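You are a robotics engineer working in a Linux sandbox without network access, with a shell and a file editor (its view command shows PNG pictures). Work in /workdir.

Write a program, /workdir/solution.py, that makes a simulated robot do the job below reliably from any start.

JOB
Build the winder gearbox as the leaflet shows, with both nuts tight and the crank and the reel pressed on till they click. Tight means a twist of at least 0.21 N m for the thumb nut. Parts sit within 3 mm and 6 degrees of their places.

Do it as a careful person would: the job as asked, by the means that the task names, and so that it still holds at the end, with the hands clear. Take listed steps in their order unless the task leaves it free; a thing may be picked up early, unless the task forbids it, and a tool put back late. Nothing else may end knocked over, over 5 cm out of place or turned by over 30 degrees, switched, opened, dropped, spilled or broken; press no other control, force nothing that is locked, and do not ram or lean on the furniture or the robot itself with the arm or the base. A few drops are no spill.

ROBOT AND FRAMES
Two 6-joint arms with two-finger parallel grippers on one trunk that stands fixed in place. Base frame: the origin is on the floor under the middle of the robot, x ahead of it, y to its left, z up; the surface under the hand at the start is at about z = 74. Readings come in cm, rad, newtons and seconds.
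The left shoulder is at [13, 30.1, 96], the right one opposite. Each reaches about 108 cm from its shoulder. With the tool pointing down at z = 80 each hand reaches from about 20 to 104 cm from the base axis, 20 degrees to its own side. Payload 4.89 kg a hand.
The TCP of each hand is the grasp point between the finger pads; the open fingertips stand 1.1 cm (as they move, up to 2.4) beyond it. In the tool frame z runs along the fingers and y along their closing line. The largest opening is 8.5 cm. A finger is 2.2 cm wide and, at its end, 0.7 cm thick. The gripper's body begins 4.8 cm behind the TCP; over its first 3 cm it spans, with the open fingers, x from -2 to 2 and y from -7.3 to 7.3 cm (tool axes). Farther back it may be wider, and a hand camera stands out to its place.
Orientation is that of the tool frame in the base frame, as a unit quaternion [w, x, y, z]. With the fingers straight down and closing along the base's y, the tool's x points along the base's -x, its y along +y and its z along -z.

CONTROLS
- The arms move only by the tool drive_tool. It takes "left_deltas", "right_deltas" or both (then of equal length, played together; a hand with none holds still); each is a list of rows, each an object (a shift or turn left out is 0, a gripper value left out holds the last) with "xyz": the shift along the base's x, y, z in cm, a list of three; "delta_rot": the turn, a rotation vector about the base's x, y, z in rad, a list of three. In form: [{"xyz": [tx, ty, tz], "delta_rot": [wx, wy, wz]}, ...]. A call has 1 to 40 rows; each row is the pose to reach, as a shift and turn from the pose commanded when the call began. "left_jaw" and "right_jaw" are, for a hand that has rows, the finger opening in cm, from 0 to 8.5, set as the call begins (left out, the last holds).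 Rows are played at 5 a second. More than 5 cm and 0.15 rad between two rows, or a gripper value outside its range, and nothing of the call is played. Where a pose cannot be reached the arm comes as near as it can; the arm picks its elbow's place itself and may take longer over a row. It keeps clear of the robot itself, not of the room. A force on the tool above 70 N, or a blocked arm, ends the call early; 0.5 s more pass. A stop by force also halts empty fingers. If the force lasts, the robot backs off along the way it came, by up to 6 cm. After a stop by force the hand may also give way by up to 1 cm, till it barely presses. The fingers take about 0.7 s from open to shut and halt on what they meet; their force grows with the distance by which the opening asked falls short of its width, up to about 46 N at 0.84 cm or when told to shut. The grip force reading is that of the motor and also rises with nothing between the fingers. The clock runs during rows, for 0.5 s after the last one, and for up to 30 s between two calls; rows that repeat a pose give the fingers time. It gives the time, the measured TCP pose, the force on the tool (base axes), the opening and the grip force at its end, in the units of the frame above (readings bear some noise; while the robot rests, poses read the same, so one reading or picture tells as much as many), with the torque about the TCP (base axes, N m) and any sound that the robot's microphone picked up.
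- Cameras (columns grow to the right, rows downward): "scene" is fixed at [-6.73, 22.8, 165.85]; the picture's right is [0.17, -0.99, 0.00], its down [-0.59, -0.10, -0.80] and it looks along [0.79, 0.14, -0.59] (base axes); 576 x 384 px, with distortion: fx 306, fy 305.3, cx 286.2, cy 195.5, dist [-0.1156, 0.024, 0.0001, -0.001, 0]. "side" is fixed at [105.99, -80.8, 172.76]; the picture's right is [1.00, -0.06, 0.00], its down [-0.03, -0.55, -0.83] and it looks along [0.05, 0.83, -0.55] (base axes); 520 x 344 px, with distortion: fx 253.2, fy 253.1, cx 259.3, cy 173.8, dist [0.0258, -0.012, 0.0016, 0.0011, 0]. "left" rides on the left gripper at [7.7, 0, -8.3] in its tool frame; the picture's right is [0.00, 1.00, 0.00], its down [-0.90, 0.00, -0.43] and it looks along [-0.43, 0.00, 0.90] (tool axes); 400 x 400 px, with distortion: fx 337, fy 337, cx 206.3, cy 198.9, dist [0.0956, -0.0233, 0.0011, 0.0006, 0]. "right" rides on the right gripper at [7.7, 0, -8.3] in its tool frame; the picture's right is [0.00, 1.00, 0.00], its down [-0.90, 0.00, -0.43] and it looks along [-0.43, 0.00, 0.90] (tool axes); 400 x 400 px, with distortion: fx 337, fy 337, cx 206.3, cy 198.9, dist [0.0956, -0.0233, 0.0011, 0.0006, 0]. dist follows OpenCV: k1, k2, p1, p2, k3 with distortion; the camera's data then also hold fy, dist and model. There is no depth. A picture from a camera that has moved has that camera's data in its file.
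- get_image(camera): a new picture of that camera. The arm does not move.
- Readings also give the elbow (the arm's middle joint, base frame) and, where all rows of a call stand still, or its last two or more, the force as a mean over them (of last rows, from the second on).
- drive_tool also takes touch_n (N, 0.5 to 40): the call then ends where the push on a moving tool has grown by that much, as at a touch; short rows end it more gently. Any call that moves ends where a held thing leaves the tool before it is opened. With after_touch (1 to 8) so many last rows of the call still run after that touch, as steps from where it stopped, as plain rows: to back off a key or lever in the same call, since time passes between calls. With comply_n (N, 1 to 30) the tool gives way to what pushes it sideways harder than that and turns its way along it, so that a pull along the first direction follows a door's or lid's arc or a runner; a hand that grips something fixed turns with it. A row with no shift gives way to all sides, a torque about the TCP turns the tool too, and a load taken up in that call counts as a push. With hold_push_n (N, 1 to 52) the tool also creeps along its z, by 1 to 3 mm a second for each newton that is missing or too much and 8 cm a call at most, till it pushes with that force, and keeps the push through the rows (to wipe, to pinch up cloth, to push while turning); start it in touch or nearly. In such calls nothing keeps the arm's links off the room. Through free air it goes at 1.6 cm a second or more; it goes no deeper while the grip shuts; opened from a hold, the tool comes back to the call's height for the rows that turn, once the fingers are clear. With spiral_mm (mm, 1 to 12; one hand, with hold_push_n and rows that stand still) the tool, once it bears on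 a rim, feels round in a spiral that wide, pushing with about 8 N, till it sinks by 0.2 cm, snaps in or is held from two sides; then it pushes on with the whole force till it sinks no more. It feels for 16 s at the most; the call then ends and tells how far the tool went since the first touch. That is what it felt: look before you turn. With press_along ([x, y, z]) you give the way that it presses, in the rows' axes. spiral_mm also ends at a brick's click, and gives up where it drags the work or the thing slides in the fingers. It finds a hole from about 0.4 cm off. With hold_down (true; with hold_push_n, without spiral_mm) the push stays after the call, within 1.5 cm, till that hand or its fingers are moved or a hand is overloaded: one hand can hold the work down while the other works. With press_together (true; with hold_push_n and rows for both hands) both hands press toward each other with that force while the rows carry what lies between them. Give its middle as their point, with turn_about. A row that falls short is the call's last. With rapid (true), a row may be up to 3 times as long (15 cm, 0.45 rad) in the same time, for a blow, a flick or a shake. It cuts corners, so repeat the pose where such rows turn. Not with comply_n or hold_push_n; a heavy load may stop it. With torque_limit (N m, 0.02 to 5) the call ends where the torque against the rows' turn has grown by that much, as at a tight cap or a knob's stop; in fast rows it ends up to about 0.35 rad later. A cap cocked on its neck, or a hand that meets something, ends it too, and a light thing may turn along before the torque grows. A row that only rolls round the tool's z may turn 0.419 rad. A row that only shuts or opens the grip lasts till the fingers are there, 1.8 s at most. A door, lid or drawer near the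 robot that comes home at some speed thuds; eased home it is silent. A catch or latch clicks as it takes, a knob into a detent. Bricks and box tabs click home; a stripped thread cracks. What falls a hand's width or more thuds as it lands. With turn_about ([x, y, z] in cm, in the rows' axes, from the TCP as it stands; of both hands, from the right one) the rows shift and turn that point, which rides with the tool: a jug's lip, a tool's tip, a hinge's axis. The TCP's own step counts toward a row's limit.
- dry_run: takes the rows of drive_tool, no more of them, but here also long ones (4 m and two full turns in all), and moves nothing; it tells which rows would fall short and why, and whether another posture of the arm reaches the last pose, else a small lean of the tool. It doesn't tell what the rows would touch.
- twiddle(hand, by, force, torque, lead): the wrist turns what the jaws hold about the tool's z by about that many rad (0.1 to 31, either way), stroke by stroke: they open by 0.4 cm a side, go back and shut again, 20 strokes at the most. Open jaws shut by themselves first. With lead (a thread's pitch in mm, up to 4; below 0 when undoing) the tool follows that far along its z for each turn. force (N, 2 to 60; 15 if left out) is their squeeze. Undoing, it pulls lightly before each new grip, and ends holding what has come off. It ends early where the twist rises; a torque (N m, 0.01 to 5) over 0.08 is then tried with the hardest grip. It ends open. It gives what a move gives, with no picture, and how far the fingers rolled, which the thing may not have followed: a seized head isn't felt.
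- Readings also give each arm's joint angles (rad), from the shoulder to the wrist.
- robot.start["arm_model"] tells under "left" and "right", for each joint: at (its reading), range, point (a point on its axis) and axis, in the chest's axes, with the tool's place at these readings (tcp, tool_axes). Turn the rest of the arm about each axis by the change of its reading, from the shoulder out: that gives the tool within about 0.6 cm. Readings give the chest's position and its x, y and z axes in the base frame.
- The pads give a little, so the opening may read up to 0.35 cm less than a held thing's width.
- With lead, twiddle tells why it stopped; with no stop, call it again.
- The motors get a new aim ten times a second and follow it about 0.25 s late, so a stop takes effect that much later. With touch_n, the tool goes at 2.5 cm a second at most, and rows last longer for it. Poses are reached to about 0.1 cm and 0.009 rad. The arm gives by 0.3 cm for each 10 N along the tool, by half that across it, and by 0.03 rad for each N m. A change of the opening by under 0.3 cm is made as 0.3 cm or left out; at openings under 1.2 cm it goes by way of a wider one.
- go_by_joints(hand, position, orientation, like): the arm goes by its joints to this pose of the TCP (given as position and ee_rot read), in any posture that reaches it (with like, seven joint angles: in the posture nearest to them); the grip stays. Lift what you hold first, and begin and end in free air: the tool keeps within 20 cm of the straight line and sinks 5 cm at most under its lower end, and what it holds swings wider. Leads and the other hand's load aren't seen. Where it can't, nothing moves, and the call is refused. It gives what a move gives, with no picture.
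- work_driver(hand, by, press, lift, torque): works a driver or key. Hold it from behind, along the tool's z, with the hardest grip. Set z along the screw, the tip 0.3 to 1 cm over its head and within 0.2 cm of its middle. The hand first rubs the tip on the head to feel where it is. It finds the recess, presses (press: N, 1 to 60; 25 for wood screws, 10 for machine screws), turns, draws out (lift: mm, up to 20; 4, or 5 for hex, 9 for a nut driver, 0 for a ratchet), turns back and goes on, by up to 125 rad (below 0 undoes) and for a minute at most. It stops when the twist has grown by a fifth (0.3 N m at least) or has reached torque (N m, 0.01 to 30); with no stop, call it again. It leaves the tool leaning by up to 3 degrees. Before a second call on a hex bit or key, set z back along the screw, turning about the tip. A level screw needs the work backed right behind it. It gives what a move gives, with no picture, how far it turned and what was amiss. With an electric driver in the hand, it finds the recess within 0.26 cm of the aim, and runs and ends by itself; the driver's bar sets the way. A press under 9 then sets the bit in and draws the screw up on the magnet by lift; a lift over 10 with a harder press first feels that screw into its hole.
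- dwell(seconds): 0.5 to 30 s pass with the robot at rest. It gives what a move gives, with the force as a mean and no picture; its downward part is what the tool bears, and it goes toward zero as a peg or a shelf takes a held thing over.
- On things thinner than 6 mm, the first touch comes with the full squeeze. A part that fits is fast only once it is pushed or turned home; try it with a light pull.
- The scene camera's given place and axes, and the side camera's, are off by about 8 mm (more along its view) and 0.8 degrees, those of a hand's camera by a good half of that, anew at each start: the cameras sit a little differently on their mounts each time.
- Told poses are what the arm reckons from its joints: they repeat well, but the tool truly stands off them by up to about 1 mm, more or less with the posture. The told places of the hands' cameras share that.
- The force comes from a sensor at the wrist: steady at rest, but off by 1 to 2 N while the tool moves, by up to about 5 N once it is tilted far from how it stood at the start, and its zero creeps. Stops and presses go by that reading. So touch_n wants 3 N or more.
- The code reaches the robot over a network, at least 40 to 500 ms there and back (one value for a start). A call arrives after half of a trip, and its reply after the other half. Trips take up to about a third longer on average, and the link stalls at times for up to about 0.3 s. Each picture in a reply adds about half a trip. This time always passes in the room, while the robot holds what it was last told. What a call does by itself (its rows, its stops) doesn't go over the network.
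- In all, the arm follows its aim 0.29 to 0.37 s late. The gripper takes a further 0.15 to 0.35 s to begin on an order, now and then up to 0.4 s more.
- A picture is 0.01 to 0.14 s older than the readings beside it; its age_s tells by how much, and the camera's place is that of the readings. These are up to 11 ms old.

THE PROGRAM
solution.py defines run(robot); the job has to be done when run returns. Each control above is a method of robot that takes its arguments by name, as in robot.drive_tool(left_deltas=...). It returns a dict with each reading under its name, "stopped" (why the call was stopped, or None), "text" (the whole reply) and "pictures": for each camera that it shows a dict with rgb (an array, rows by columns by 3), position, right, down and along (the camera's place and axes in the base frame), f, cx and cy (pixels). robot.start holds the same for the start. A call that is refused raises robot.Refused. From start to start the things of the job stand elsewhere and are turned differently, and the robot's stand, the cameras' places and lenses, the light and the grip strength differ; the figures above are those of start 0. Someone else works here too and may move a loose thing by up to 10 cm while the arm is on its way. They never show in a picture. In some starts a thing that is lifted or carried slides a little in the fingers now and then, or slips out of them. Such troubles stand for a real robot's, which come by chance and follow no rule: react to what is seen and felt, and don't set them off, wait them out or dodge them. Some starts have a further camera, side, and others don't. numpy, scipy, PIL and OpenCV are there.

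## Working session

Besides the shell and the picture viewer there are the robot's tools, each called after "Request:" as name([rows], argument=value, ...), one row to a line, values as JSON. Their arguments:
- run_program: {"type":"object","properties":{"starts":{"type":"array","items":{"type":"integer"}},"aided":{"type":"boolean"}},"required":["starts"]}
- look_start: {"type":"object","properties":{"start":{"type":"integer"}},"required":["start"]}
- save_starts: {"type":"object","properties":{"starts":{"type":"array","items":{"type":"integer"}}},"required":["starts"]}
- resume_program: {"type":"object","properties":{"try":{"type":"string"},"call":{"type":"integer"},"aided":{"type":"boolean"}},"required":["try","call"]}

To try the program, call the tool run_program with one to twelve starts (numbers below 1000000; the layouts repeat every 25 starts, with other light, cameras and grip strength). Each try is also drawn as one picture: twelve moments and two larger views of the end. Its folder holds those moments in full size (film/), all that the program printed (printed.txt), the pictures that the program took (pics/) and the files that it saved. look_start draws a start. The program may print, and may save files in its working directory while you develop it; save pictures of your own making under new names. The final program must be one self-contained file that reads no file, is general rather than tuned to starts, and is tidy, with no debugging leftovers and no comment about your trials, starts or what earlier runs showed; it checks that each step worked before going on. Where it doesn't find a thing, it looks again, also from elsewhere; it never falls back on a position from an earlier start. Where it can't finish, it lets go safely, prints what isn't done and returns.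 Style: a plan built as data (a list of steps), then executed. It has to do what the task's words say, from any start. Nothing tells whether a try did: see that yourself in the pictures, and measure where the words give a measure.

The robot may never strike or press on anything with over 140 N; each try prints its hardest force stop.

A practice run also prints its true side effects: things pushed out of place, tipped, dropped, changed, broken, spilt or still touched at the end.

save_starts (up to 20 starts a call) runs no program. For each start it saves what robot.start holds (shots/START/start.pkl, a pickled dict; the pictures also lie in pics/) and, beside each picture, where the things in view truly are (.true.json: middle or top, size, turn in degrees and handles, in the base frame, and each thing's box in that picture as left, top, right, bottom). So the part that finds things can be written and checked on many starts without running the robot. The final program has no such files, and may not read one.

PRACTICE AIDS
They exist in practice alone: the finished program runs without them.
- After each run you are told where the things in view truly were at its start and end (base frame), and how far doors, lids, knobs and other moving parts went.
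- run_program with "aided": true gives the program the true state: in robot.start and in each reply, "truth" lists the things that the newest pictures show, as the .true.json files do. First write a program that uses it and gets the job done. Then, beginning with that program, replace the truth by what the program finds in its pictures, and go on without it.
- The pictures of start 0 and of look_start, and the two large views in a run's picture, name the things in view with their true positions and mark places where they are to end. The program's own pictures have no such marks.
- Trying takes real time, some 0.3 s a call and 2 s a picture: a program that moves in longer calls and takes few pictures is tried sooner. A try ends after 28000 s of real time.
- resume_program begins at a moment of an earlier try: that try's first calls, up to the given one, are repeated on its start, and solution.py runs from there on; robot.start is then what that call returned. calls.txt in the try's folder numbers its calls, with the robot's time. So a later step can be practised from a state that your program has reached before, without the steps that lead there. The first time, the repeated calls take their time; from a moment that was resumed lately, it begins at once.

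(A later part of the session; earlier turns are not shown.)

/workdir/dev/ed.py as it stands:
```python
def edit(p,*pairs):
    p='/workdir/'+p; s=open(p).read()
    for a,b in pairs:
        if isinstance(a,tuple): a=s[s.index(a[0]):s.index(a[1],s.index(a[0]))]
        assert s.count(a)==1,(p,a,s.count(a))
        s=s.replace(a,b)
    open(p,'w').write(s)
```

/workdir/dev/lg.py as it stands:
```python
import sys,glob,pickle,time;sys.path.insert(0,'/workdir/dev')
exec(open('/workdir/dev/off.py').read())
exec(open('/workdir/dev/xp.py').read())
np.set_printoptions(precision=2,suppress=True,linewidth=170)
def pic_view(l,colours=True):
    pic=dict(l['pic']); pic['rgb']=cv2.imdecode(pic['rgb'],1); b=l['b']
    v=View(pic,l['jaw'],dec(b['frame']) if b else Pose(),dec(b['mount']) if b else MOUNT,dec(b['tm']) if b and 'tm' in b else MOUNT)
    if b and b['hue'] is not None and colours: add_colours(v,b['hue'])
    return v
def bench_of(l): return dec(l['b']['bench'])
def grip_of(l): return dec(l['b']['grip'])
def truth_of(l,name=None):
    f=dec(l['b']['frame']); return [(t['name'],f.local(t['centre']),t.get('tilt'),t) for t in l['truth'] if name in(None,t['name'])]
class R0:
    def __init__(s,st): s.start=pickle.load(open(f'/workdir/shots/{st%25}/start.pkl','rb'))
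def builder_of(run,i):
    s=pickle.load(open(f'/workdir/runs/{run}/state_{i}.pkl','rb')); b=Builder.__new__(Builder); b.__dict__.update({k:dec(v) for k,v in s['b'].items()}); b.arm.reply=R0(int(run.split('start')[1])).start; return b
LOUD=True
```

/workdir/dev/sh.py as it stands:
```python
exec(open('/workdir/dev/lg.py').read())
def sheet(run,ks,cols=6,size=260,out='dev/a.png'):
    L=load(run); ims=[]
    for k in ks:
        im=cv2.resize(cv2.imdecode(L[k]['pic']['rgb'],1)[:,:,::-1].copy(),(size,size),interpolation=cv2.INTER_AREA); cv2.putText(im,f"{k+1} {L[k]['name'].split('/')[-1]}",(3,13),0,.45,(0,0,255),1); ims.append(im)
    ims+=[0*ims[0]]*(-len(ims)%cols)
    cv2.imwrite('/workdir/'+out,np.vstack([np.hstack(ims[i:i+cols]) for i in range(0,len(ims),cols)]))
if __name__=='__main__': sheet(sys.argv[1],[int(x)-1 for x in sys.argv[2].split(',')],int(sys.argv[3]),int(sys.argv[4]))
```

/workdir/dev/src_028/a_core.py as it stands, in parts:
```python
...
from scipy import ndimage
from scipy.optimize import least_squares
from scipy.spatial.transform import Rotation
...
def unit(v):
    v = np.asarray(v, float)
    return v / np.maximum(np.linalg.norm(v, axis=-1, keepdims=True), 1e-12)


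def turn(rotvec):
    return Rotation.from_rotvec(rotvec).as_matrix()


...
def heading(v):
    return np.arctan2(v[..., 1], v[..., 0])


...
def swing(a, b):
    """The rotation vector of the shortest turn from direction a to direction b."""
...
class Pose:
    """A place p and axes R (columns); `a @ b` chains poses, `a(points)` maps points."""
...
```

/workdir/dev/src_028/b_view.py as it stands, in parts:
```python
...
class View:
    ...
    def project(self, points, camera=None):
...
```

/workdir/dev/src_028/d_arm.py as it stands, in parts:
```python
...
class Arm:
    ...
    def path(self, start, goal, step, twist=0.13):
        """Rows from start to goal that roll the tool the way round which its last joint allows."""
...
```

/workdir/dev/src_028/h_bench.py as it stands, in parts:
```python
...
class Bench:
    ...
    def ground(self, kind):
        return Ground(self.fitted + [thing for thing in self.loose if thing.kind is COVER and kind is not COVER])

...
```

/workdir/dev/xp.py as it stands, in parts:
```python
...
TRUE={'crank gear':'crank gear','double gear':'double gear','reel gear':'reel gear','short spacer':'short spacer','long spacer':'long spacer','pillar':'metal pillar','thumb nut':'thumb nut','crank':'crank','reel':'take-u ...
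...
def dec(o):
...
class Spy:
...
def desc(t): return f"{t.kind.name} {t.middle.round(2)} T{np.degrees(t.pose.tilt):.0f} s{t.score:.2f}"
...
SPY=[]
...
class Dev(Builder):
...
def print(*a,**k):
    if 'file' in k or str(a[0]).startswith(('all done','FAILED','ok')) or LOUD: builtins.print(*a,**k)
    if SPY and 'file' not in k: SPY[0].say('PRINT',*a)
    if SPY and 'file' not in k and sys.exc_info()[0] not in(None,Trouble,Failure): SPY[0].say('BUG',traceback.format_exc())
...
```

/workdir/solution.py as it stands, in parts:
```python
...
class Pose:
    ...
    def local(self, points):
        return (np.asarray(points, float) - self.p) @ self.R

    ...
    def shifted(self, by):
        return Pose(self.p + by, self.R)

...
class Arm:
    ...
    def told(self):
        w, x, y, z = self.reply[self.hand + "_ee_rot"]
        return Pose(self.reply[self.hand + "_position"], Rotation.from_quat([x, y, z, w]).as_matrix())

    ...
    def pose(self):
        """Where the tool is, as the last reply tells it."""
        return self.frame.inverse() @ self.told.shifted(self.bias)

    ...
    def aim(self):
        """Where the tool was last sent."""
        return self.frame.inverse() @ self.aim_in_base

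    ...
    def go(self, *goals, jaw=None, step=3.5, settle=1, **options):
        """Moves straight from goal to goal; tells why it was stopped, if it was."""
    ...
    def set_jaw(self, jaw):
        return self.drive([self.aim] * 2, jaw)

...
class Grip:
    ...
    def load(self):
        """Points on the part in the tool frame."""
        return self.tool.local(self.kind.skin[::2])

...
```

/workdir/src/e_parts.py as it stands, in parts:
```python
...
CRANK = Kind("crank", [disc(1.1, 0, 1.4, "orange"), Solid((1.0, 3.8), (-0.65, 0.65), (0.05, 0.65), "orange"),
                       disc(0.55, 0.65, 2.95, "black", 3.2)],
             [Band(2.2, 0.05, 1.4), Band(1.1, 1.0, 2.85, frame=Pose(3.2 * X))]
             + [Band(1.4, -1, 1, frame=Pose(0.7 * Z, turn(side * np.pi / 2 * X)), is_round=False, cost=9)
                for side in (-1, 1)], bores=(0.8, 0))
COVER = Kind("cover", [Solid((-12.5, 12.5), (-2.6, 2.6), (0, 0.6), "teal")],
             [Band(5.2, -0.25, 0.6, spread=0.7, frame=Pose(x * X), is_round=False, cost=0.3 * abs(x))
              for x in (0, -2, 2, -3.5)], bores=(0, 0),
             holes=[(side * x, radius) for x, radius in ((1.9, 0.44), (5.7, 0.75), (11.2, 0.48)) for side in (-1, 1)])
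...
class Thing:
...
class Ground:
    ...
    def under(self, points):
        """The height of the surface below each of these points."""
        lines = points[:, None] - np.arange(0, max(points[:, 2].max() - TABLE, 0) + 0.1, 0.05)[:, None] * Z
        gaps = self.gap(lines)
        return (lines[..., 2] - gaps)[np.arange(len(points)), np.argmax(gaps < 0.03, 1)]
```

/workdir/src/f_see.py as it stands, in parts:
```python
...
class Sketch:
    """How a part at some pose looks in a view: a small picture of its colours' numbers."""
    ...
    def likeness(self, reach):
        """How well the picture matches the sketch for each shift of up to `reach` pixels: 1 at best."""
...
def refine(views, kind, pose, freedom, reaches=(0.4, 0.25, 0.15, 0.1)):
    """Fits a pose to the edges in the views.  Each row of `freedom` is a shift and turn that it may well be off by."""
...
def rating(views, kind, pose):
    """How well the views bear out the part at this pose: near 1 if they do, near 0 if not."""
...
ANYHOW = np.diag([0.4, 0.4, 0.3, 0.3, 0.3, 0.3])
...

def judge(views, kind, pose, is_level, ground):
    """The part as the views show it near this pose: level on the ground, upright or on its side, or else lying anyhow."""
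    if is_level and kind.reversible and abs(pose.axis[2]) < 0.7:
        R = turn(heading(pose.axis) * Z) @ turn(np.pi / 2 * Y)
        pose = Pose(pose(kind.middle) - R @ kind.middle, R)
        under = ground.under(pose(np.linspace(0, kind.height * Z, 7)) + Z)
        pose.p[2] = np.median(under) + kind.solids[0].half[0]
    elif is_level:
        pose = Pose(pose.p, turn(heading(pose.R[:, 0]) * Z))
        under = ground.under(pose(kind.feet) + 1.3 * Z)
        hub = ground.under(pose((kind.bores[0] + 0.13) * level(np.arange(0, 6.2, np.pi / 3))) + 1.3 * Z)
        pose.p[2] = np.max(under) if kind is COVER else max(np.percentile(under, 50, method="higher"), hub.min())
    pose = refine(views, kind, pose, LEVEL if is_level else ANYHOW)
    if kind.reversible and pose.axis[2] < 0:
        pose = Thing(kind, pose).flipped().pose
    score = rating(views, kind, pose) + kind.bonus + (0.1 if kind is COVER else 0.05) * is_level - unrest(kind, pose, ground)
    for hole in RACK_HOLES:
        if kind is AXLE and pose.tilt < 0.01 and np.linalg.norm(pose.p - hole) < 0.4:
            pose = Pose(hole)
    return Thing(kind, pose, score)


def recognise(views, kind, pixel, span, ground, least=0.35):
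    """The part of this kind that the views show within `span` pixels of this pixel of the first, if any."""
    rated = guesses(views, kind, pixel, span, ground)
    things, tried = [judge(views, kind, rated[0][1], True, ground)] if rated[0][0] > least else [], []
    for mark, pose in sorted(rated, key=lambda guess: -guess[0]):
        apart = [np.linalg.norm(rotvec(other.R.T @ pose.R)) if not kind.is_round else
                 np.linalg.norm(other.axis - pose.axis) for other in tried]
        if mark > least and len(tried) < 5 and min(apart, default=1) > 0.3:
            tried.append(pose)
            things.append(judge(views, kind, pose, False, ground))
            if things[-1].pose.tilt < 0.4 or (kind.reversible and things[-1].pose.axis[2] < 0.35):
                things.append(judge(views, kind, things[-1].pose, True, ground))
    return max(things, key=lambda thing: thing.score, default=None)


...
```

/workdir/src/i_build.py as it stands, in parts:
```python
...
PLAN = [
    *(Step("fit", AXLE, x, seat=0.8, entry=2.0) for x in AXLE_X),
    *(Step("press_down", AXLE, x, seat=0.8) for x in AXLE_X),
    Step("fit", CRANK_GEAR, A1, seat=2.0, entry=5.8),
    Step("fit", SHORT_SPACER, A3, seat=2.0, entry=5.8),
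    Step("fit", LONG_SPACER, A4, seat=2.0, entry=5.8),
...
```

View /workdir/dev/a.png

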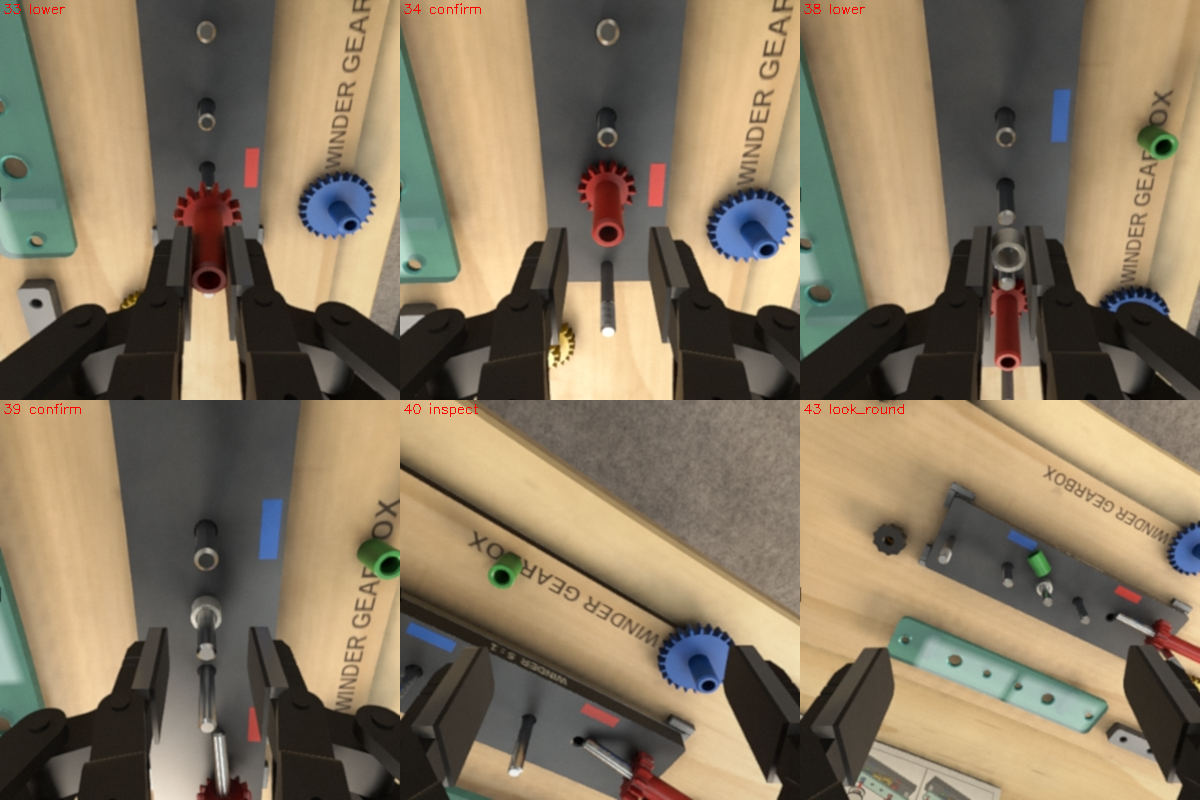

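```bash
cd /workdir; cat dev/bx.sh; cat > dev/m9.py <<'E'

def run(robot):
    s=pickle.load(open('/workdir/runs/029_start158/state_9.pkl','rb')); spy=Spy(robot); SPY.append(spy)
    b=Dev.__new__(Dev); b.__dict__.update({k:dec(v) for k,v in s['b'].items()}); b.arm.robot=spy; b.arm.reply=robot.start; spy.b=b
    arm=b.arm
    def tell(tag):
        o=robot.get_image(camera='scene'); T=o.get('truth') or []
        builtins.print(tag,round(arm.reply.get('time',0),1),arm.pose.p.round(2),[(t['name'][:7],arm.frame.local(t['centre']).round(2).tolist(),t.get('tilt')) for t in T if t['name'] in('crank gear',)])
    arm.reply=robot.dwell(seconds=0.5); arm.aim_in_base=arm.told.shifted(arm.bias)
    tell('start')
    for z in (8.8,7.5,6.5,5.5,4.8):
        arm.go(arm.aim.shifted((z-arm.aim.p[2])*Z),step=0.2,touch_n=5); tell(z)
    arm.go(arm.aim.shifted(-0.65*Z),step=0.2,touch_n=5); tell('touch')
    arm.set_jaw(3.2); tell('open')
    arm.go(arm.aim.shifted(Z),step=0.5); tell('up1')
    arm.go(arm.aim.shifted(2*Z),step=1.5); tell('up2')
    arm.reply=robot.dwell(seconds=3); tell('wait')
E
cat src/*.py dev/xp.py dev/m9.py > solution.py; echo 'RESUME=None;STEPS=None' >> solution.py
```

```text
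#!/bin/bash
# build a development version: bx.sh [state.pkl] [steps]
cd /workdir; cat src/[a-y]_*.py dev/xp.py > solution.py
echo "RESUME='$1'; STEPS=${2:-None}" >> solution.py; python3 -c "
exec(open('solution.py').read())
if RESUME: print('call',pickle.load(open(RESUME,'rb'))['n'])"
```

Request:
resume_program(try="029_start158", call=157, aided=true)

```text
start 158: the program ran to its end; ended at 311 s after 22 calls; force stops 0; side effects: none; picture: runs/030_start158/film.png
truly, at the start (base frame, cm): crank gear middle [91.0, 46.3, 77.5], turned 156.0 degrees; short spacer middle [57.3, 0.1, 75.5], turned -128.0 degrees; long spacer middle [67.3, 28.8, 76.0], turned 138.0 degrees; double gear middle [93.3, 36.1, 76.0], turned -135.0 degrees; double gear middle [92.1, 56.7, 75.9], turned -110.0 degrees; reel gear middle [76.2, 38.8, 76.5], turned 57.0 degrees; short spacer middle [54.0, 8.7, 75.5], turned -156.0 degrees; metal pillar middle [47.9, 11.2, 76.5], turned 8.0 degrees; metal pillar middle [57.8, 23.6, 75.5], turned 144.0 degrees; acrylic cover middle [84.5, 17.3, 76.5], turned -135.0 degrees; thumb nut middle [55.8, 17.2, 75.7], turned 146.0 degrees; thumb nut middle [66.7, 12.4, 75.7], turned 139.0 degrees; crank middle [50.4, 5.5, 75.9], turned 170.0 degrees; take-up reel middle [70.6, -7.5, 75.7], turned 131.0 degrees; address label middle [56.1, -14.4, 81.5], turned -135.0 degrees; label feeder middle [59.5, -17.7, 77.7], turned -135.0 degrees
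truly, at the end (base frame, cm): crank gear middle [80.0, 29.8, 79.5], turned -177.0 degrees; long spacer middle [67.3, 28.9, 76.0], turned 138.0 degrees; double gear middle [93.3, 36.1, 76.0], turned -135.0 degrees; double gear middle [92.1, 56.7, 75.8], turned -110.0 degrees; reel gear middle [76.2, 38.8, 76.5], turned 57.0 degrees; metal pillar middle [47.9, 11.2, 76.5], turned 8.0 degrees; metal pillar middle [57.8, 23.6, 75.5], turned 144.0 degrees; acrylic cover middle [84.5, 17.3, 76.5], turned -135.0 degrees; thumb nut middle [55.8, 17.2, 75.7], turned 146.0 degrees; thumb nut middle [66.7, 12.4, 75.7], turned 139.0 degrees; crank middle [50.4, 5.5, 75.9], turned 170.0 degrees; take-up reel middle [70.6, -7.5, 75.7], turned 131.0 degrees; gearbox base middle [76.0, 25.8, 78.6], turned -135.0 degrees; gearbox kit board middle [78.8, 23.0, 75.1], turned -135.0 degrees; address label middle [56.1, -14.4, 81.5], turned -135.0 degrees; label feeder middle [59.5, -17.7, 77.7], turned -135.0 degrees
start 289.4 [ 1.78 -0.02 10.19] [('crank g', [-5.67, -0.09, 4.49], 0)]
8.8 291.9 [ 1.83 -0.09  8.82] [('crank g', [-5.67, -0.09, 4.49], 0)]
7.5 294.4 [ 1.8  -0.08  7.49] [('crank g', [-5.67, -0.09, 4.49], 0)]
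6.5 296.5 [ 1.8  -0.06  6.48] [('crank g', [-5.67, -0.09, 4.49], 0)]
5.5 298.6 [ 1.79 -0.05  5.4 ] [('crank g', [-5.67, -0.09, 4.49], 0)]
4.8 300.4 [ 1.78 -0.05  4.79] [('crank g', [-5.67, -0.09, 4.49], 0)]
touch 302.1 [ 1.77 -0.03  4.53] [('crank g', [-5.67, -0.09, 4.49], 0)]
open 303.8 [ 1.77 -0.03  4.53] [('crank g', [-5.67, -0.09, 4.49], 0)]
up1 305.2 [ 1.8  -0.02  5.48] [('crank g', [-5.67, -0.09, 4.49], 0)]
up2 306.7 [ 1.79 -0.03  7.5 ] [('crank g', [-5.67, -0.09, 4.49], 0)]
wait 310.5 [ 1.79 -0.03  7.49] [('crank g', [-5.67, -0.09, 4.49], 0)]
```

```bash
cd /workdir; cat > dev/m9.py <<'E'

def run(robot):
    s=pickle.load(open('/workdir/runs/029_start158/state_9.pkl','rb'))
    frame=dec(s['b']['arm']).frame
    for i in range(2):
        o=robot.get_image(camera='scene'); T=o.get('truth') or []
        builtins.print(robot.start.get('time'),[(t['name'][:7],frame.local(t['centre']).round(2).tolist(),t.get('tilt')) for t in T if t['name'] in('crank gear',)])
        robot.dwell(seconds=1)
E
cat src/*.py dev/xp.py dev/m9.py > solution.py; echo 'RESUME=None;STEPS=None' >> solution.py
```

```text
(no output)
```

Request:
resume_program(try="029_start158", call=160, aided=true)

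```text
start 158: the program ran to its end; ended at 299 s after 4 calls; force stops 0; side effects: gb short1 is still touched; picture: runs/031_start158/film.png
truly, at the start (base frame, cm): crank gear middle [91.0, 46.3, 77.5], turned 156.0 degrees; short spacer middle [57.3, 0.1, 75.5], turned -128.0 degrees; long spacer middle [67.3, 28.8, 76.0], turned 138.0 degrees; double gear middle [93.3, 36.1, 76.0], turned -135.0 degrees; double gear middle [92.1, 56.7, 75.9], turned -110.0 degrees; reel gear middle [76.2, 38.8, 76.5], turned 57.0 degrees; short spacer middle [54.0, 8.7, 75.5], turned -156.0 degrees; metal pillar middle [47.9, 11.2, 76.5], turned 8.0 degrees; metal pillar middle [57.8, 23.6, 75.5], turned 144.0 degrees; acrylic cover middle [84.5, 17.3, 76.5], turned -135.0 degrees; thumb nut middle [55.8, 17.2, 75.7], turned 146.0 degrees; thumb nut middle [66.7, 12.4, 75.7], turned 139.0 degrees; crank middle [50.4, 5.5, 75.9], turned 170.0 degrees; take-up reel middle [70.6, -7.5, 75.7], turned 131.0 degrees; address label middle [56.1, -14.4, 81.5], turned -135.0 degrees; label feeder middle [59.5, -17.7, 77.7], turned -135.0 degrees
truly, at the end (base frame, cm): crank gear middle [83.6, 34.9, 79.1], turned -40.0 degrees; short spacer middle [57.3, 0.1, 75.5], turned -128.0 degrees; long spacer middle [67.3, 28.9, 76.0], turned 138.0 degrees; double gear middle [93.3, 36.1, 76.0], turned -135.0 degrees; double gear middle [92.1, 56.7, 75.8], turned -110.0 degrees; reel gear middle [76.2, 38.8, 76.5], turned 57.0 degrees; short spacer middle [74.6, 24.5, 77.5], turned -121.0 degrees; metal pillar middle [47.9, 11.2, 76.5], turned 8.0 degrees; metal pillar middle [57.8, 23.6, 75.5], turned 144.0 degrees; acrylic cover middle [84.5, 17.3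, 76.5], turned -135.0 degrees; thumb nut middle [55.8, 17.2, 75.7], turned 146.0 degrees; thumb nut middle [66.7, 12.4, 75.7], turned 139.0 degrees; crank middle [50.4, 5.5, 75.9], turned 170.0 degrees; take-up reel middle [70.6, -7.5, 75.7], turned 131.0 degrees; gearbox base middle [76.0, 25.8, 78.6], turned -135.0 degrees; gearbox kit board middle [78.8, 23.0, 75.1], turned -135.0 degrees
295.6 [('crank g', [-11.82, -1.17, 4.09], 76)]
295.6 [('crank g', [-11.82, -1.17, 4.09], 76)]
```

```bash
cd /workdir; grep -n "INJECT\|PRINT" runs/029_start155/trace.txt | cut -c1-170 | tail -16; echo; grep -n "INJECT\|PRINT\|inspect" runs/029_start168/trace.txt | cut -c1-200 | tail -14; echo;  grep -n "INJECT\|PRINT" runs/029_start151/trace.txt | cut -c1-170 | tail; grep "inspect cover" runs/029_start155/trace.txt | tail -3 | cut -c1-200
```

```text
96:[327 t700 p79] INJECT drop at [-22.01  -4.98   4.02]
97:[330 t705 p79] PRINT fit the reel gear at x = +5.7 cm: a move was cut short (injected: the held thing left the tool)
122:[390 t826 p93] INJECT drop at [11.2  -0.01 10.59]
123:[393 t831 p93] PRINT fit the pillar at x = +11.2 cm: a move was cut short (injected: the held thing left the tool)
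135:[430 t903 p102] INJECT drop at [-0.06  5.95  9.95]
136:[433 t909 p102] PRINT fit the cover at x = +0.0 cm: a move was cut short (injected: the held thing left the tool)
140:[446 t937 p106] PRINT fit the cover at x = +0.0 cm: the fingers did not get down to the cover
144:[460 t967 p110] PRINT fit the cover at x = +0.0 cm: the fingers closed to 2.33 cm, which is not the cover
148:[470 t990 p113] PRINT fit the cover at x = +0.0 cm: the fingers cannot get at the cover
151:[477 t1002 p115] PRINT fit the cover at x = +0.0 cm: the fingers cannot get at the cover
154:[484 t1013 p117] PRINT fit the cover at x = +0.0 cm: the fingers cannot get at the cover
157:[491 t1025 p119] PRINT fit the cover at x = +0.0 cm: the fingers cannot get at the cover
160:[498 t1037 p121] PRINT fit the cover at x = +0.0 cm: the fingers cannot get at the cover
163:[505 t1049 p123] PRINT fit the cover at x = +0.0 cm: the fingers cannot get at the cover
166:[512 t1061 p125] PRINT fit the cover at x = +0.0 cm: the fingers cannot get at the cover
175:[512 t1061 p125] PRINT FAILED at 17    raise Failure("too many attempts have failed")

33:[111 t217 p30] PRINT fit the axle at x = +5.7 cm: the fingers cannot get at the axle
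35:[118 t229 p32]   inspect axle [-1.95  8.06  0.4 ] T90 s0.74 -> axle [-1.79  8.08  0.4 ] T90 s0.70 truth-est [-0.07 -0.26 -0.11] T90
36:[118 t229 p32] PRINT fit the axle at x = +5.7 cm: the fingers cannot get at the axle
38:[125 t240 p34]   inspect axle [-1.79  8.08  0.4 ] T90 s0.70 -> axle [-1.8   8.06  0.4 ] T90 s0.76 truth-est [-0.07 -0.24 -0.11] T90
39:[125 t240 p34] PRINT fit the axle at x = +5.7 cm: the fingers cannot get at the axle
41:[132 t252 p36]   inspect axle [-1.8   8.06  0.4 ] T90 s0.76 -> axle [-1.84  8.07  0.4 ] T90 s0.76 truth-est [-0.02 -0.25 -0.11] T90
42:[132 t252 p36] PRINT fit the axle at x = +5.7 cm: the fingers cannot get at the axle
44:[139 t263 p38]   inspect axle [-1.84  8.07  0.4 ] T90 s0.76 -> axle [-1.81  8.08  0.4 ] T90 s0.77 truth-est [-0.06 -0.26 -0.11] T90
45:[139 t263 p38] PRINT fit the axle at x = +5.7 cm: the fingers cannot get at the axle
47:[146 t275 p40]   inspect axle [-1.81  8.08  0.4 ] T90 s0.77 -> axle [-1.85  8.08  0.4 ] T90 s0.77 truth-est [-0.02 -0.26 -0.11] T90
48:[146 t275 p40] PRINT fit the axle at x = +5.7 cm: the fingers cannot get at the axle
50:[153 t286 p42]   inspect axle [-1.85  8.08  0.4 ] T90 s0.77 -> axle [-1.79  8.08  0.4 ] T90 s0.75 truth-est [-0.08 -0.27 -0.11] T90
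51:[153 t286 p42] PRINT fit the axle at x = +5.7 cm: the fingers cannot get at the axle
60:[153 t286 p42] PRINT FAILED at 3    raise Failure("too many attempts have failed")

14:[68 t140 p20] INJECT drop at [ 1.95 -0.03 10.93]
15:[71 t145 p20] PRINT fit the axle at x = +1.9 cm: a move was cut short (injected: the held thing left the tool)
59:[195 t352 p46] PRINT fit the long spacer at x = +5.7 cm: the long spacer has slid in the fingers
94:[311 t545 p72] INJECT drop at [-4.2  -2.94 11.01]
96:[314 t549 p72] PRINT fit the reel gear at x = +5.7 cm: a move was cut short (injected: the held thing left the tool)
126:[387 t727 p107] PRINT FAILED at 14 d
[498 t1037 p121]   inspect cover [-0.04  7.14  0.08] T9 s0.79 -> cover [-0.06  7.17  0.01] T9 s0.79 truth-est [ 0.1  -0.04  0.3 ] T180
[505 t1049 p123]   inspect cover [-0.06  7.17  0.01] T9 s0.79 -> cover [-0.05  7.15  0.05] T9 s0.79 truth-est [ 0.09 -0.02  0.26] T180
[512 t1061 p125]   inspect cover [-0.05  7.15  0.05] T9 s0.79 -> cover [-0.06  7.15  0.07] T9 s0.80 truth-est [ 0.1  -0.02  0.24] T180
```

```bash
cd /workdir; sed -n 135,150p runs/029_start155/trace.txt | cut -c1-200; python3 dev/sh.py 029_start155 103,105,106,110,112,125 3 330; cp dev/a.png dev/b.png; python3 dev/sh.py 029_start168 29,41,42 3 330; python3 -c "
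import cv2,numpy as np
a=cv2.imread('/workdir/dev/a.png');b=cv2.imread('/workdir/dev/b.png');cv2.imwrite('/workdir/dev/a.png',np.vstack([b,a]))"
```

```text
[430 t903 p102] INJECT drop at [-0.06  5.95  9.95]
[433 t909 p102] PRINT fit the cover at x = +0.0 cm: a move was cut short (injected: the held thing left the tool)
[433 t909 p102]   RECOVER [-0.02 -0.03 10.67] F[0.6 0.4 0.6] w0.00 | 
[438 t917 p103]   look_round cover [-0.03 -0.01  9.34] T0 s1.00 -> cover [-0.01  8.09  0.77] T8 s0.83 truth-est [ 0.05 -0.11  0.24] T165
[442 t927 p105]   inspect cover [-0.01  8.09  0.77] T8 s0.83 -> cover [-0.02  8.05  0.68] T6 s0.76 truth-est [ 0.05 -0.07  0.34] T165
[446 t937 p106] PRINT fit the cover at x = +0.0 cm: the fingers did not get down to the cover
[446 t937 p106]   RECOVER [-0.58  7.92  3.31] F[0.4 0.3 2.4] w7.32 | stopped in row 7 (left hand): the force on the tool changed by as much as was asked
[451 t945 p107]   look_round cover [-0.03  8.01  0.79] T10 s0.76 -> cover [-0.02  8.05  0.66] T7 s0.77 truth-est [ 0.06 -0.07  0.36] T165
[455 t953 p109]   inspect cover [-0.02  8.05  0.66] T7 s0.77 -> cover [0.09 7.78 1.5 ] T0 s0.74 truth-est [-0.05  0.2  -0.48] T165
[460 t967 p110] PRINT fit the cover at x = +0.0 cm: the fingers closed to 2.33 cm, which is not the cover
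[460 t967 p110]   RECOVER [-0.06  8.31  3.8 ] F[ 2.4 11.5 17.6] w2.33 | 
[466 t979 p111]   look_round cover [-0.11  7.87  1.5 ] T0 s0.74 -> cover [-0.03  7.12  0.07] T9 s0.80 truth-est [0.07 0.01 0.24] T180
[470 t990 p113]   inspect cover [-0.03  7.12  0.07] T9 s0.80 -> cover [-0.05  7.16  0.06] T9 s0.79 truth-est [ 0.09 -0.03  0.26] T180
[470 t990 p113] PRINT fit the cover at x = +0.0 cm: the fingers cannot get at the cover
[470 t990 p113]   RECOVER [ 5.1   5.09 23.48] F[ 0.9 -0.1  0.4] w8.52 | 
[477 t1002 p115]   inspect cover [-0.05  7.16  0.06] T9 s0.79 -> cover [-0.05  7.16  0.04] T9 s0.80 truth-est [ 0.09 -0.03  0.28] T180
```

View /workdir/dev/a.png

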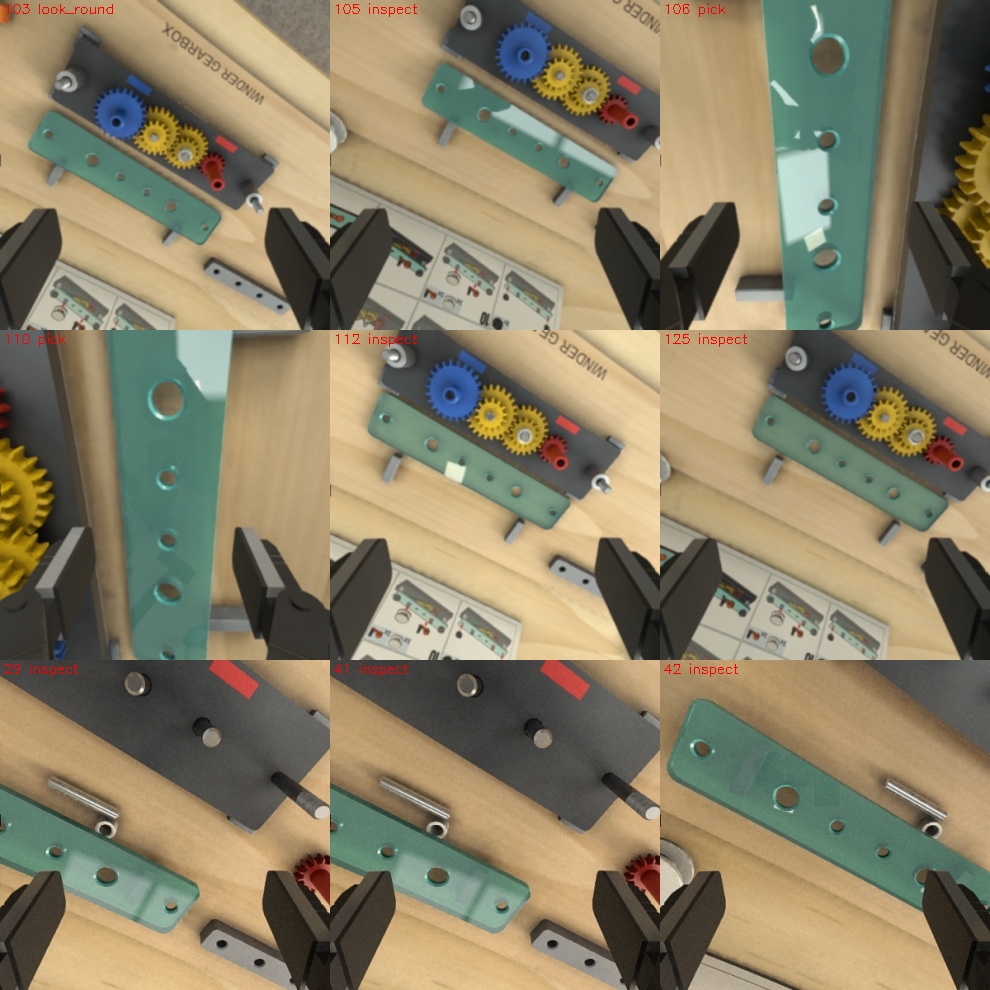

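```bash
cd /workdir; grep -H "cut short\|slipped\|slid" runs/028_*/printed.txt | cut -c1-190; echo; grep -H "PRINT.*\(cut short\|slipped\)" runs/0{18,21,22,27,29}_*/trace.txt | grep -v injected | sed 's/runs.//;s/.trace.txt//' | cut -c1-170
```

```text
runs/028_start302/printed.txt:fit the short spacer at x = +1.9 cm: the short spacer has slid in the fingers
runs/028_start302/printed.txt:fit the short spacer at x = +1.9 cm: the short spacer has slid in the fingers
runs/028_start302/printed.txt:fit the short spacer at x = -1.9 cm: the short spacer has slid in the fingers
runs/028_start302/printed.txt:fit the short spacer at x = -1.9 cm: the short spacer has slid in the fingers
runs/028_start302/printed.txt:fit the short spacer at x = -1.9 cm: the short spacer has slid in the fingers
runs/028_start303/printed.txt:fit the long spacer at x = +5.7 cm: a move was cut short (stopped in row 5 (left hand): the held thing left the tool)
runs/028_start303/printed.txt:fit the double gear at x = +1.9 cm: a move was cut short (stopped in row 6 (left hand): the held thing left the tool)
runs/028_start303/printed.txt:fit the pillar at x = +11.2 cm: a move was cut short (stopped in row 10 (left hand): the held thing left the tool)
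runs/028_start312/printed.txt:fit the double gear at x = -1.9 cm: a move was cut short (stopped in row 3 (right hand): the held thing left the tool)
runs/028_start312/printed.txt:fit the pillar at x = +11.2 cm: a move was cut short (stopped in row 5 (right hand): the held thing left the tool)
runs/028_start312/printed.txt:fit the crank at x = -5.7 cm: a move was cut short (stopped in row 1 (right hand): the held thing left the tool)
runs/028_start321/printed.txt:fit the long spacer at x = +5.7 cm: the long spacer has slid in the fingers

018_start10:[144 t279 p38] PRINT fit the long spacer at x = +5.7 cm: a move was cut short (stopped in row 17 (left hand): the held thing left the tool)
018_start10:[317 t600 p78] PRINT fit the reel gear at x = +5.7 cm: a move was cut short (stopped in row 3 (left hand): the held thing left the tool)
018_start22:[51 t122 p17] PRINT fit the axle at x = -1.9 cm: a move was cut short (stopped in row 1 (left hand): the held thing left the tool)
018_start8:[125 t264 p33] PRINT fit the short spacer at x = +1.9 cm: a move was cut short (stopped in row 3 (left hand): the held thing left the tool)
018_start8:[183 t376 p47] PRINT fit the double gear at x = -1.9 cm: a move was cut short (stopped in row 4 (left hand): the held thing left the tool)
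021_start100:[86 t216 p25] PRINT fit the axle at x = -1.9 cm: a move was cut short (stopped in row 3 (left hand): the held thing left the tool)
021_start100:[468 t1136 p119] PRINT fit the axle at x = +5.7 cm: a move was cut short (stopped in row 11 (left hand): the held thing left the tool)
021_start100:[667 t1642 p173] PRINT fit the axle at x = +5.7 cm: a move was cut short (stopped in row 1 (left hand): the held thing left the tool)
021_start109:[331 t837 p72] PRINT fit the double gear at x = -1.9 cm: a move was cut short (stopped in row 11 (left hand): the held thing left the tool)
021_start111:[267 t495 p65] PRINT fit the short spacer at x = -1.9 cm: a move was cut short (stopped in row 2 (left hand): the held thing left the tool)
021_start113:[286 t553 p74] PRINT fit the axle at x = +1.9 cm: a move was cut short (stopped in row 9 (left hand): the held thing left the tool)
021_start114:[448 t983 p129] PRINT fit the axle at x = +5.7 cm: a move was cut short (stopped in row 3 (left hand): the held thing left the tool)
021_start124:[607 t1168 p159] PRINT fit the axle at x = -1.9 cm: a move was cut short (stopped in row 3 (right hand): the held thing left the tool)
021_start124:[695 t1338 p183] PRINT fit the axle at x = -1.9 cm: a move was cut short (stopped in row 3 (right hand): the held thing left the tool)
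022_start125:[39 t99 p14] PRINT fit the axle at x = -5.7 cm: the axle has slipped out of the fingers
022_start125:[100 t272 p30] PRINT fit the axle at x = -1.9 cm: the axle has slipped out of the fingers
022_start125:[225 t596 p64] PRINT fit the axle at x = +5.7 cm: the axle has slipped out of the fingers
022_start125:[285 t764 p88] PRINT fit the axle at x = +5.7 cm: a move was cut short (stopped in row 6 (left hand): the held thing left the tool)
022_start128:[39 t99 p14] PRINT fit the axle at x = -5.7 cm: the axle has slipped out of the fingers
022_start128:[93 t202 p24] PRINT fit the axle at x = -1.9 cm: the axle has slipped out of the fingers
022_start128:[127 t259 p31] PRINT fit the axle at x = +1.9 cm: a move was cut short (stopped in row 12 (left hand): the held thing left the tool)
022_start128:[181 t363 p41] PRINT fit the axle at x = +5.7 cm: the axle has slipped out of the fingers
022_start131:[39 t95 p14] PRINT fit the axle at x = -5.7 cm: the axle has slipped out of the fingers
022_start131:[87 t199 p27] PRINT fit the axle at x = -1.9 cm: the axle has slipped out of the fingers
022_start131:[136 t304 p42] PRINT fit the axle at x = +1.9 cm: a move was cut short (stopped in row 5 (left hand): the held thing left the tool)
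022_start131:[303 t708 p98] PRINT fit the axle at x = +5.7 cm: the axle has slipped out of the fingers
022_start134:[39 t105 p14] PRINT fit the axle at x = -5.7 cm: the axle has slipped out of the fingers
022_start134:[79 t177 p21] PRINT fit the axle at x = -1.9 cm: the axle has slipped out of the fingers
022_start137:[39 t96 p14] PRINT fit the axle at x = -5.7 cm: the axle has slipped out of the fingers
022_start137:[76 t157 p21] PRINT fit the axle at x = -1.9 cm: the axle has slipped out of the fingers
022_start137:[147 t284 p34] PRINT fit the axle at x = +5.7 cm: the axle has slipped out of the fingers
022_start143:[39 t108 p14] PRINT fit the axle at x = -5.7 cm: the axle has slipped out of the fingers
022_start143:[76 t180 p21] PRINT fit the axle at x = -1.9 cm: the axle has slipped out of the fingers
022_start143:[161 t407 p47] PRINT fit the axle at x = +5.7 cm: the axle has slipped out of the fingers
022_start147:[39 t104 p14] PRINT fit the axle at x = -5.7 cm: the axle has slipped out of the fingers
022_start147:[92 t210 p24] PRINT fit the axle at x = -1.9 cm: the axle has slipped out of the fingers
022_start147:[161 t343 p37] PRINT fit the axle at x = +5.7 cm: the axle has slipped out of the fingers
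027_start207:[315 t655 p84] PRINT fit the long spacer at x = +5.7 cm: a move was cut short (stopped in row 4 (left hand): the held thing left the tool)
027_start209:[418 t1048 p95] PRINT fit the crank at x = -5.7 cm: a move was cut short (stopped in row 3 (left hand): the held thing left the tool)
027_start213:[213 t375 p51] PRINT fit the double gear at x = +1.9 cm: a move was cut short (stopped in row 5 (left hand): the held thing left the tool)
027_start220:[412 t1029 p94] PRINT screw on the thumb nut at x = +11.2 cm: a move was cut short (stopped in row 6 (left hand): the held thing left the tool)
029_start152:[598 t1311 p133] PRINT screw on the thumb nut at x = -11.2 cm: a move was cut short (stopped in row 6 (right hand): the held thing left the tool)
```

```bash
cd /workdir; cp -r src dev/src_029; cat dev/ed.py; cat dev/off.py; python3 - <<'E'
exec(open('dev/ed.py').read())
edit('src/f_see.py',
('''def judge(views, kind, pose, is_level, ground):''','''def settled(pose, ground):
    """The cover as it would come to rest on the ground from about this pose."""
    middle = pose(COVER.middle)
    spots = pose([[x, y, 0.3] for x in np.linspace(-12.2, 12.2, 50) for y in np.linspace(-2.3, 2.3, 10)
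                  if all(np.hypot(x - hole, y) > radius + 0.4 for hole, radius in COVER.holes)])
    plane = np.column_stack([(spots - middle)[:, :2], np.ones(len(spots))])
    *slope, middle[2] = linprog(Z, -plane, -ground.under(spots + 1.5 * Z), bounds=(None, None)).x
    return Pose(middle, turn(swing(Z, unit(Z - [*slope, 0]))) @ turn(heading(pose.R[:, 0]) * Z))


def judge(views, kind, pose, is_level, ground):'''),
('''    elif is_level:
        pose = Pose(pose.p, turn(heading''','''    elif is_level and kind is COVER:
        pose = settled(pose, ground)
    elif is_level:
        pose = Pose(pose.p, turn(heading'''),
('''np.max(under) if kind is COVER else max(np.percentile''','''max(np.percentile'''),
('''def recognise(views, kind, pixel''','''def threaded(views, kind, x, low, high):
    """The part as the views show it on the shaft or in the hole at x, with its underside between these heights."""
    poses = [Pose([x, 0, z], turn(spin * Z)) for z in np.arange(low, high + 0.1, 0.2)
             for spin in np.arange(0, 6.2 if kind is CRANK else 0.1, 0.25)]
    pose = max(poses, key=lambda pose: sum(Sketch(view, kind, pose).likeness(2).max() for view in views))
    pose = refine(views, kind, pose, ANYHOW / 4)
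    upright = Pose([x, 0, np.clip(pose.p[2], low, high)], turn(heading(pose.R[:, 0]) * Z))
    return Thing(kind, upright, rating(views, kind, pose) + kind.bonus + 0.12)


def recognise(views, kind, pixel'''))
edit('src/a_core.py',('import least_squares','import least_squares, linprog'))
E
cat > dev/t_thr.py <<'E'
exec(open('/workdir/dev/lg.py').read())
import re
for run in sorted(glob.glob('/workdir/runs/'+sys.argv[1]+'_start*')):
    if not os.path.exists(run+'/log.pkl'): continue
    L=pickle.load(open(run+'/log.pkl','rb')); seen=set()
    for i in range(len(L)-1):
        a,b=L[i],L[i+1]
        if not(a['name'].endswith('inspect') and b['name'].endswith('inspect') and a['step']==b['step'] and a['step']>=0): continue
        step=PLAN[a['step']]
        if not step.entry: continue
        va,vb=pic_view(a,False),pic_view(b,False); c=np.array([step.x,0,step.seat+0.7])
        pa,pb=va.project(c),vb.project(c)
        if not(np.abs(pa-[106 if step.kind is not COVER else 176,170]).max()<45 and np.abs(pb-[306 if step.kind is not COVER else 236,170]).max()<45): continue
        if (a['step']) in seen and 'all' not in sys.argv: continue
        seen.add(a['step'])
        V=[pic_view(a),pic_view(b)]; t=threaded(V,step.kind,step.x,step.seat,step.entry)
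        T=min(truth_of(b,TRUE[step.kind.name]),key=lambda r:np.linalg.norm(r[1]-c),default=None)
        print(run[-8:],i+1,step,'|',desc(t),'| truth',T and (T[1].round(2),T[2]))
E
python3 dev/t_thr.py 029
```

```text
def edit(p,*pairs):
    p='/workdir/'+p; s=open(p).read()
    for a,b in pairs:
        if isinstance(a,tuple): a=s[s.index(a[0]):s.index(a[1],s.index(a[0]))]
        assert s.count(a)==1,(p,a,s.count(a))
        s=s.replace(a,b)
    open(p,'w').write(s)
import sys,glob,pickle,time;sys.path.insert(0,'/workdir/dev')
from mont import *
for f in sorted(glob.glob('/workdir/src/[a-y]_*.py')): exec(compile(open(f).read(),f,'exec'))
np.set_printoptions(precision=3,suppress=True,linewidth=170)
def load(f): return pickle.load(open(f'/workdir/runs/{f}/log.pkl','rb'))
def mkview(l,frame=Pose(),mount=MOUNT): return View(l['pic'],l['state'][l['cam']+'_gripper_width'],frame,mount,MOUNT)
def canvas(v,c=None,half=200,s=2,gamma=0.8):
    c=np.array([199.5,199.5]) if c is None else np.round(c)+.5
    im=cv2.getRectSubPix(np.uint8(255*(v.rgb[:,:,::-1]/255)**gamma),(2*half,2*half),(float(c[0]),float(c[1])))
    im=cv2.resize(im,None,fx=s,fy=s,interpolation=cv2.INTER_CUBIC)
    def dots(px,col=(0,0,255),r=1):
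        for q in np.reshape(px,(-1,2)): cv2.circle(im,tuple(np.int32((((q-c)+half)*s-.5)*16)),int(r*16),col,-1,cv2.LINE_AA,4)
    return im,dots
DS=[0,2,3,9,10,15,18,21]
CAL={k:(Pose(*v[:2]),Pose(*v[2:])) for k,v in pickle.load(open('/workdir/dev/cal.pkl','rb')).items()}
def closes(name):
    "yields (start, truth thing, centre in kit frame, [views])"
    for st in DS:
        L=load(f'007_start{st}'); f,m=CAL[st]; C=[l for l in L if l['name']=='close' and l['part']['name']==name]
        for a,b in zip(C[::2],C[1::2]): yield st,a['part'],f.local(a['part']['centre']),[mkview(a,f,m),mkview(b,f,m)]
NAMES={'crank gear':CRANK_GEAR,'double gear':DOUBLE_GEAR,'reel gear':REEL_GEAR,'short spacer':SHORT_SPACER,'long spacer':LONG_SPACER,'metal pillar':PILLAR,'thumb nut':NUT,'crank':CRANK,'take-up reel':REEL,'steel axle':AXLE}
HUE={}
def hue_of(st):
    if st not in HUE: HUE[st]=wood_hue([mkview(l,*CAL[st]) for l in load(f'007_start{st}')[:4]])
    return HUE[st]
def overlay(v,kind,pose,half=None,s=None,gamma=.8):
    half=half or int(1.25*kind.radius*v.scale(pose(kind.middle))); im,d=canvas(v,v.project(pose(kind.middle)),half,s or 110/half,gamma); sk=Sketch(v,kind,pose)
    for k in range(len(kind.colours)): d(v.project(pose(sk.outline(k+1).points)),(255,0,255) if k==0 else (255,255,0),.8)
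    if sk.mouth() is not None: d(v.project(pose(sk.mouth().points)),(0,255,0),.8)
    return im
start150 130 fit the pillar at x = -11.2 cm | pillar [-11.2    0.     3.55] T0 s0.19 | truth (array([-7.63,  7.13,  0.84]), 90)
start151 22 fit the axle at x = +1.9 cm | axle [1.9 0.  3.3] T0 s0.83 | truth (array([1.97, 0.01, 3.26]), 0)
start151 82 fit the reel gear at x = +5.7 cm | reel gear [5.7  0.   7.35] T0 s0.19 | truth (array([-39.5 , -40.41, -73.44]), 0)
start152 48 fit the double gear at x = -1.9 cm | double gear [-1.9  0.   6. ] T0 s0.09 | truth (array([-4.17, -6.11,  1.01]), 180)
start152 110 screw on the thumb nut at x = -11.2 cm | thumb nut [-11.2   0.    7.2] T0 s0.90 | truth (array([-11.26,  -0.01,   7.21]), 0)
start153 59 fit the double gear at x = -1.9 cm | double gear [-1.9  0.   6. ] T0 s0.19 | truth (array([-20.22,   2.75,   0.94]), 0)
start153 151 fit the reel at x = +5.7 cm | reel [5.7  0.   8.15] T0 s0.12 | truth (array([13.49,  9.55,  1.04]), 0)
start155 22 fit the axle at x = +1.9 cm | axle [1.9 0.  3.3] T0 s0.96 | truth (array([ 1.96, -0.01,  3.32]), 0)
start155 95 fit the pillar at x = +11.2 cm | pillar [11.2   0.    3.66] T0 s0.90 | truth (array([11.22,  0.07,  3.52]), 0)
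start158 83 fit the pillar at x = -11.2 cm | pillar [-11.2    0.     4.75] T0 s0.23 | truth (array([-19.89,   0.8 ,   1.49]), 0)
start158 108 screw on the thumb nut at x = +11.2 cm | thumb nut [11.2  0.   7.2] T0 s0.91 | truth (array([11.23, -0.14,  7.19]), 0)
start160 19 fit the axle at x = -1.9 cm | axle [-1.9  0.   3.3] T0 s0.91 | truth (array([-1.88,  0.05,  3.27]), 0)
start160 95 fit the cover at x = +0.0 cm | cover [0.  0.  5.4] T0 s0.92 | truth (array([-0.04,  0.05,  5.37]), 0)
start160 107 screw on the thumb nut at x = -11.2 cm | thumb nut [-11.2   0.    7.3] T0 s0.90 | truth (array([-11.21,   0.05,   7.17]), 0)
start162 44 fit the crank gear at x = -5.7 cm | crank gear [-5.7   0.    8.32] T0 s0.15 | truth (array([-15.05,  -3.15,   2.54]), 0)
start162 55 fit the short spacer at x = +1.9 cm | short spacer [1.9  0.   6.08] T0 s0.22 | truth (array([9.64, 6.19, 0.54]), 0)
start162 71 fit the double gear at x = -1.9 cm | double gear [-1.9   0.    6.77] T0 s0.21 | truth (array([-2.35, -1.93,  4.74]), 57)
start164 49 fit the double gear at x = -1.9 cm | double gear [-1.9   0.    5.81] T0 s0.17 | truth (array([2.69, 6.73, 0.96]), 0)
start164 74 fit the double gear at x = +1.9 cm | double gear [1.9  0.   6.61] T0 s0.19 | truth (array([-1.98,  0.09,  2.96]), 0)
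start164 146 screw on the thumb nut at x = -11.2 cm | thumb nut [-11.2    0.     7.39] T0 s0.34 | truth (array([ 2.76, -5.92,  0.66]), 0)
start164 164 screw on the thumb nut at x = +11.2 cm | thumb nut [11.2  0.   7.8] T0 s0.31 | truth (array([18.25, -2.46,  0.66]), 180)
start171 29 fit the axle at x = +5.7 cm | axle [5.7 0.  4.5] T0 s0.12 | truth (array([ 6.78, -0.92,  2.3 ]), 90)
start171 65 fit the double gear at x = -1.9 cm | double gear [-1.9   0.    5.61] T0 s0.21 | truth (array([-19.95,  -5.14,   0.9 ]), 0)
start171 190 fit the reel at x = +5.7 cm | reel [5.7  0.   8.15] T0 s0.12 | truth (array([9.62, 7.7 , 1.6 ]), 14)
start174 75 fit the double gear at x = -1.9 cm | double gear [-1.9   0.    3.72] T0 s0.82 | truth (array([-1.63,  0.14,  3.64]), 7)
```

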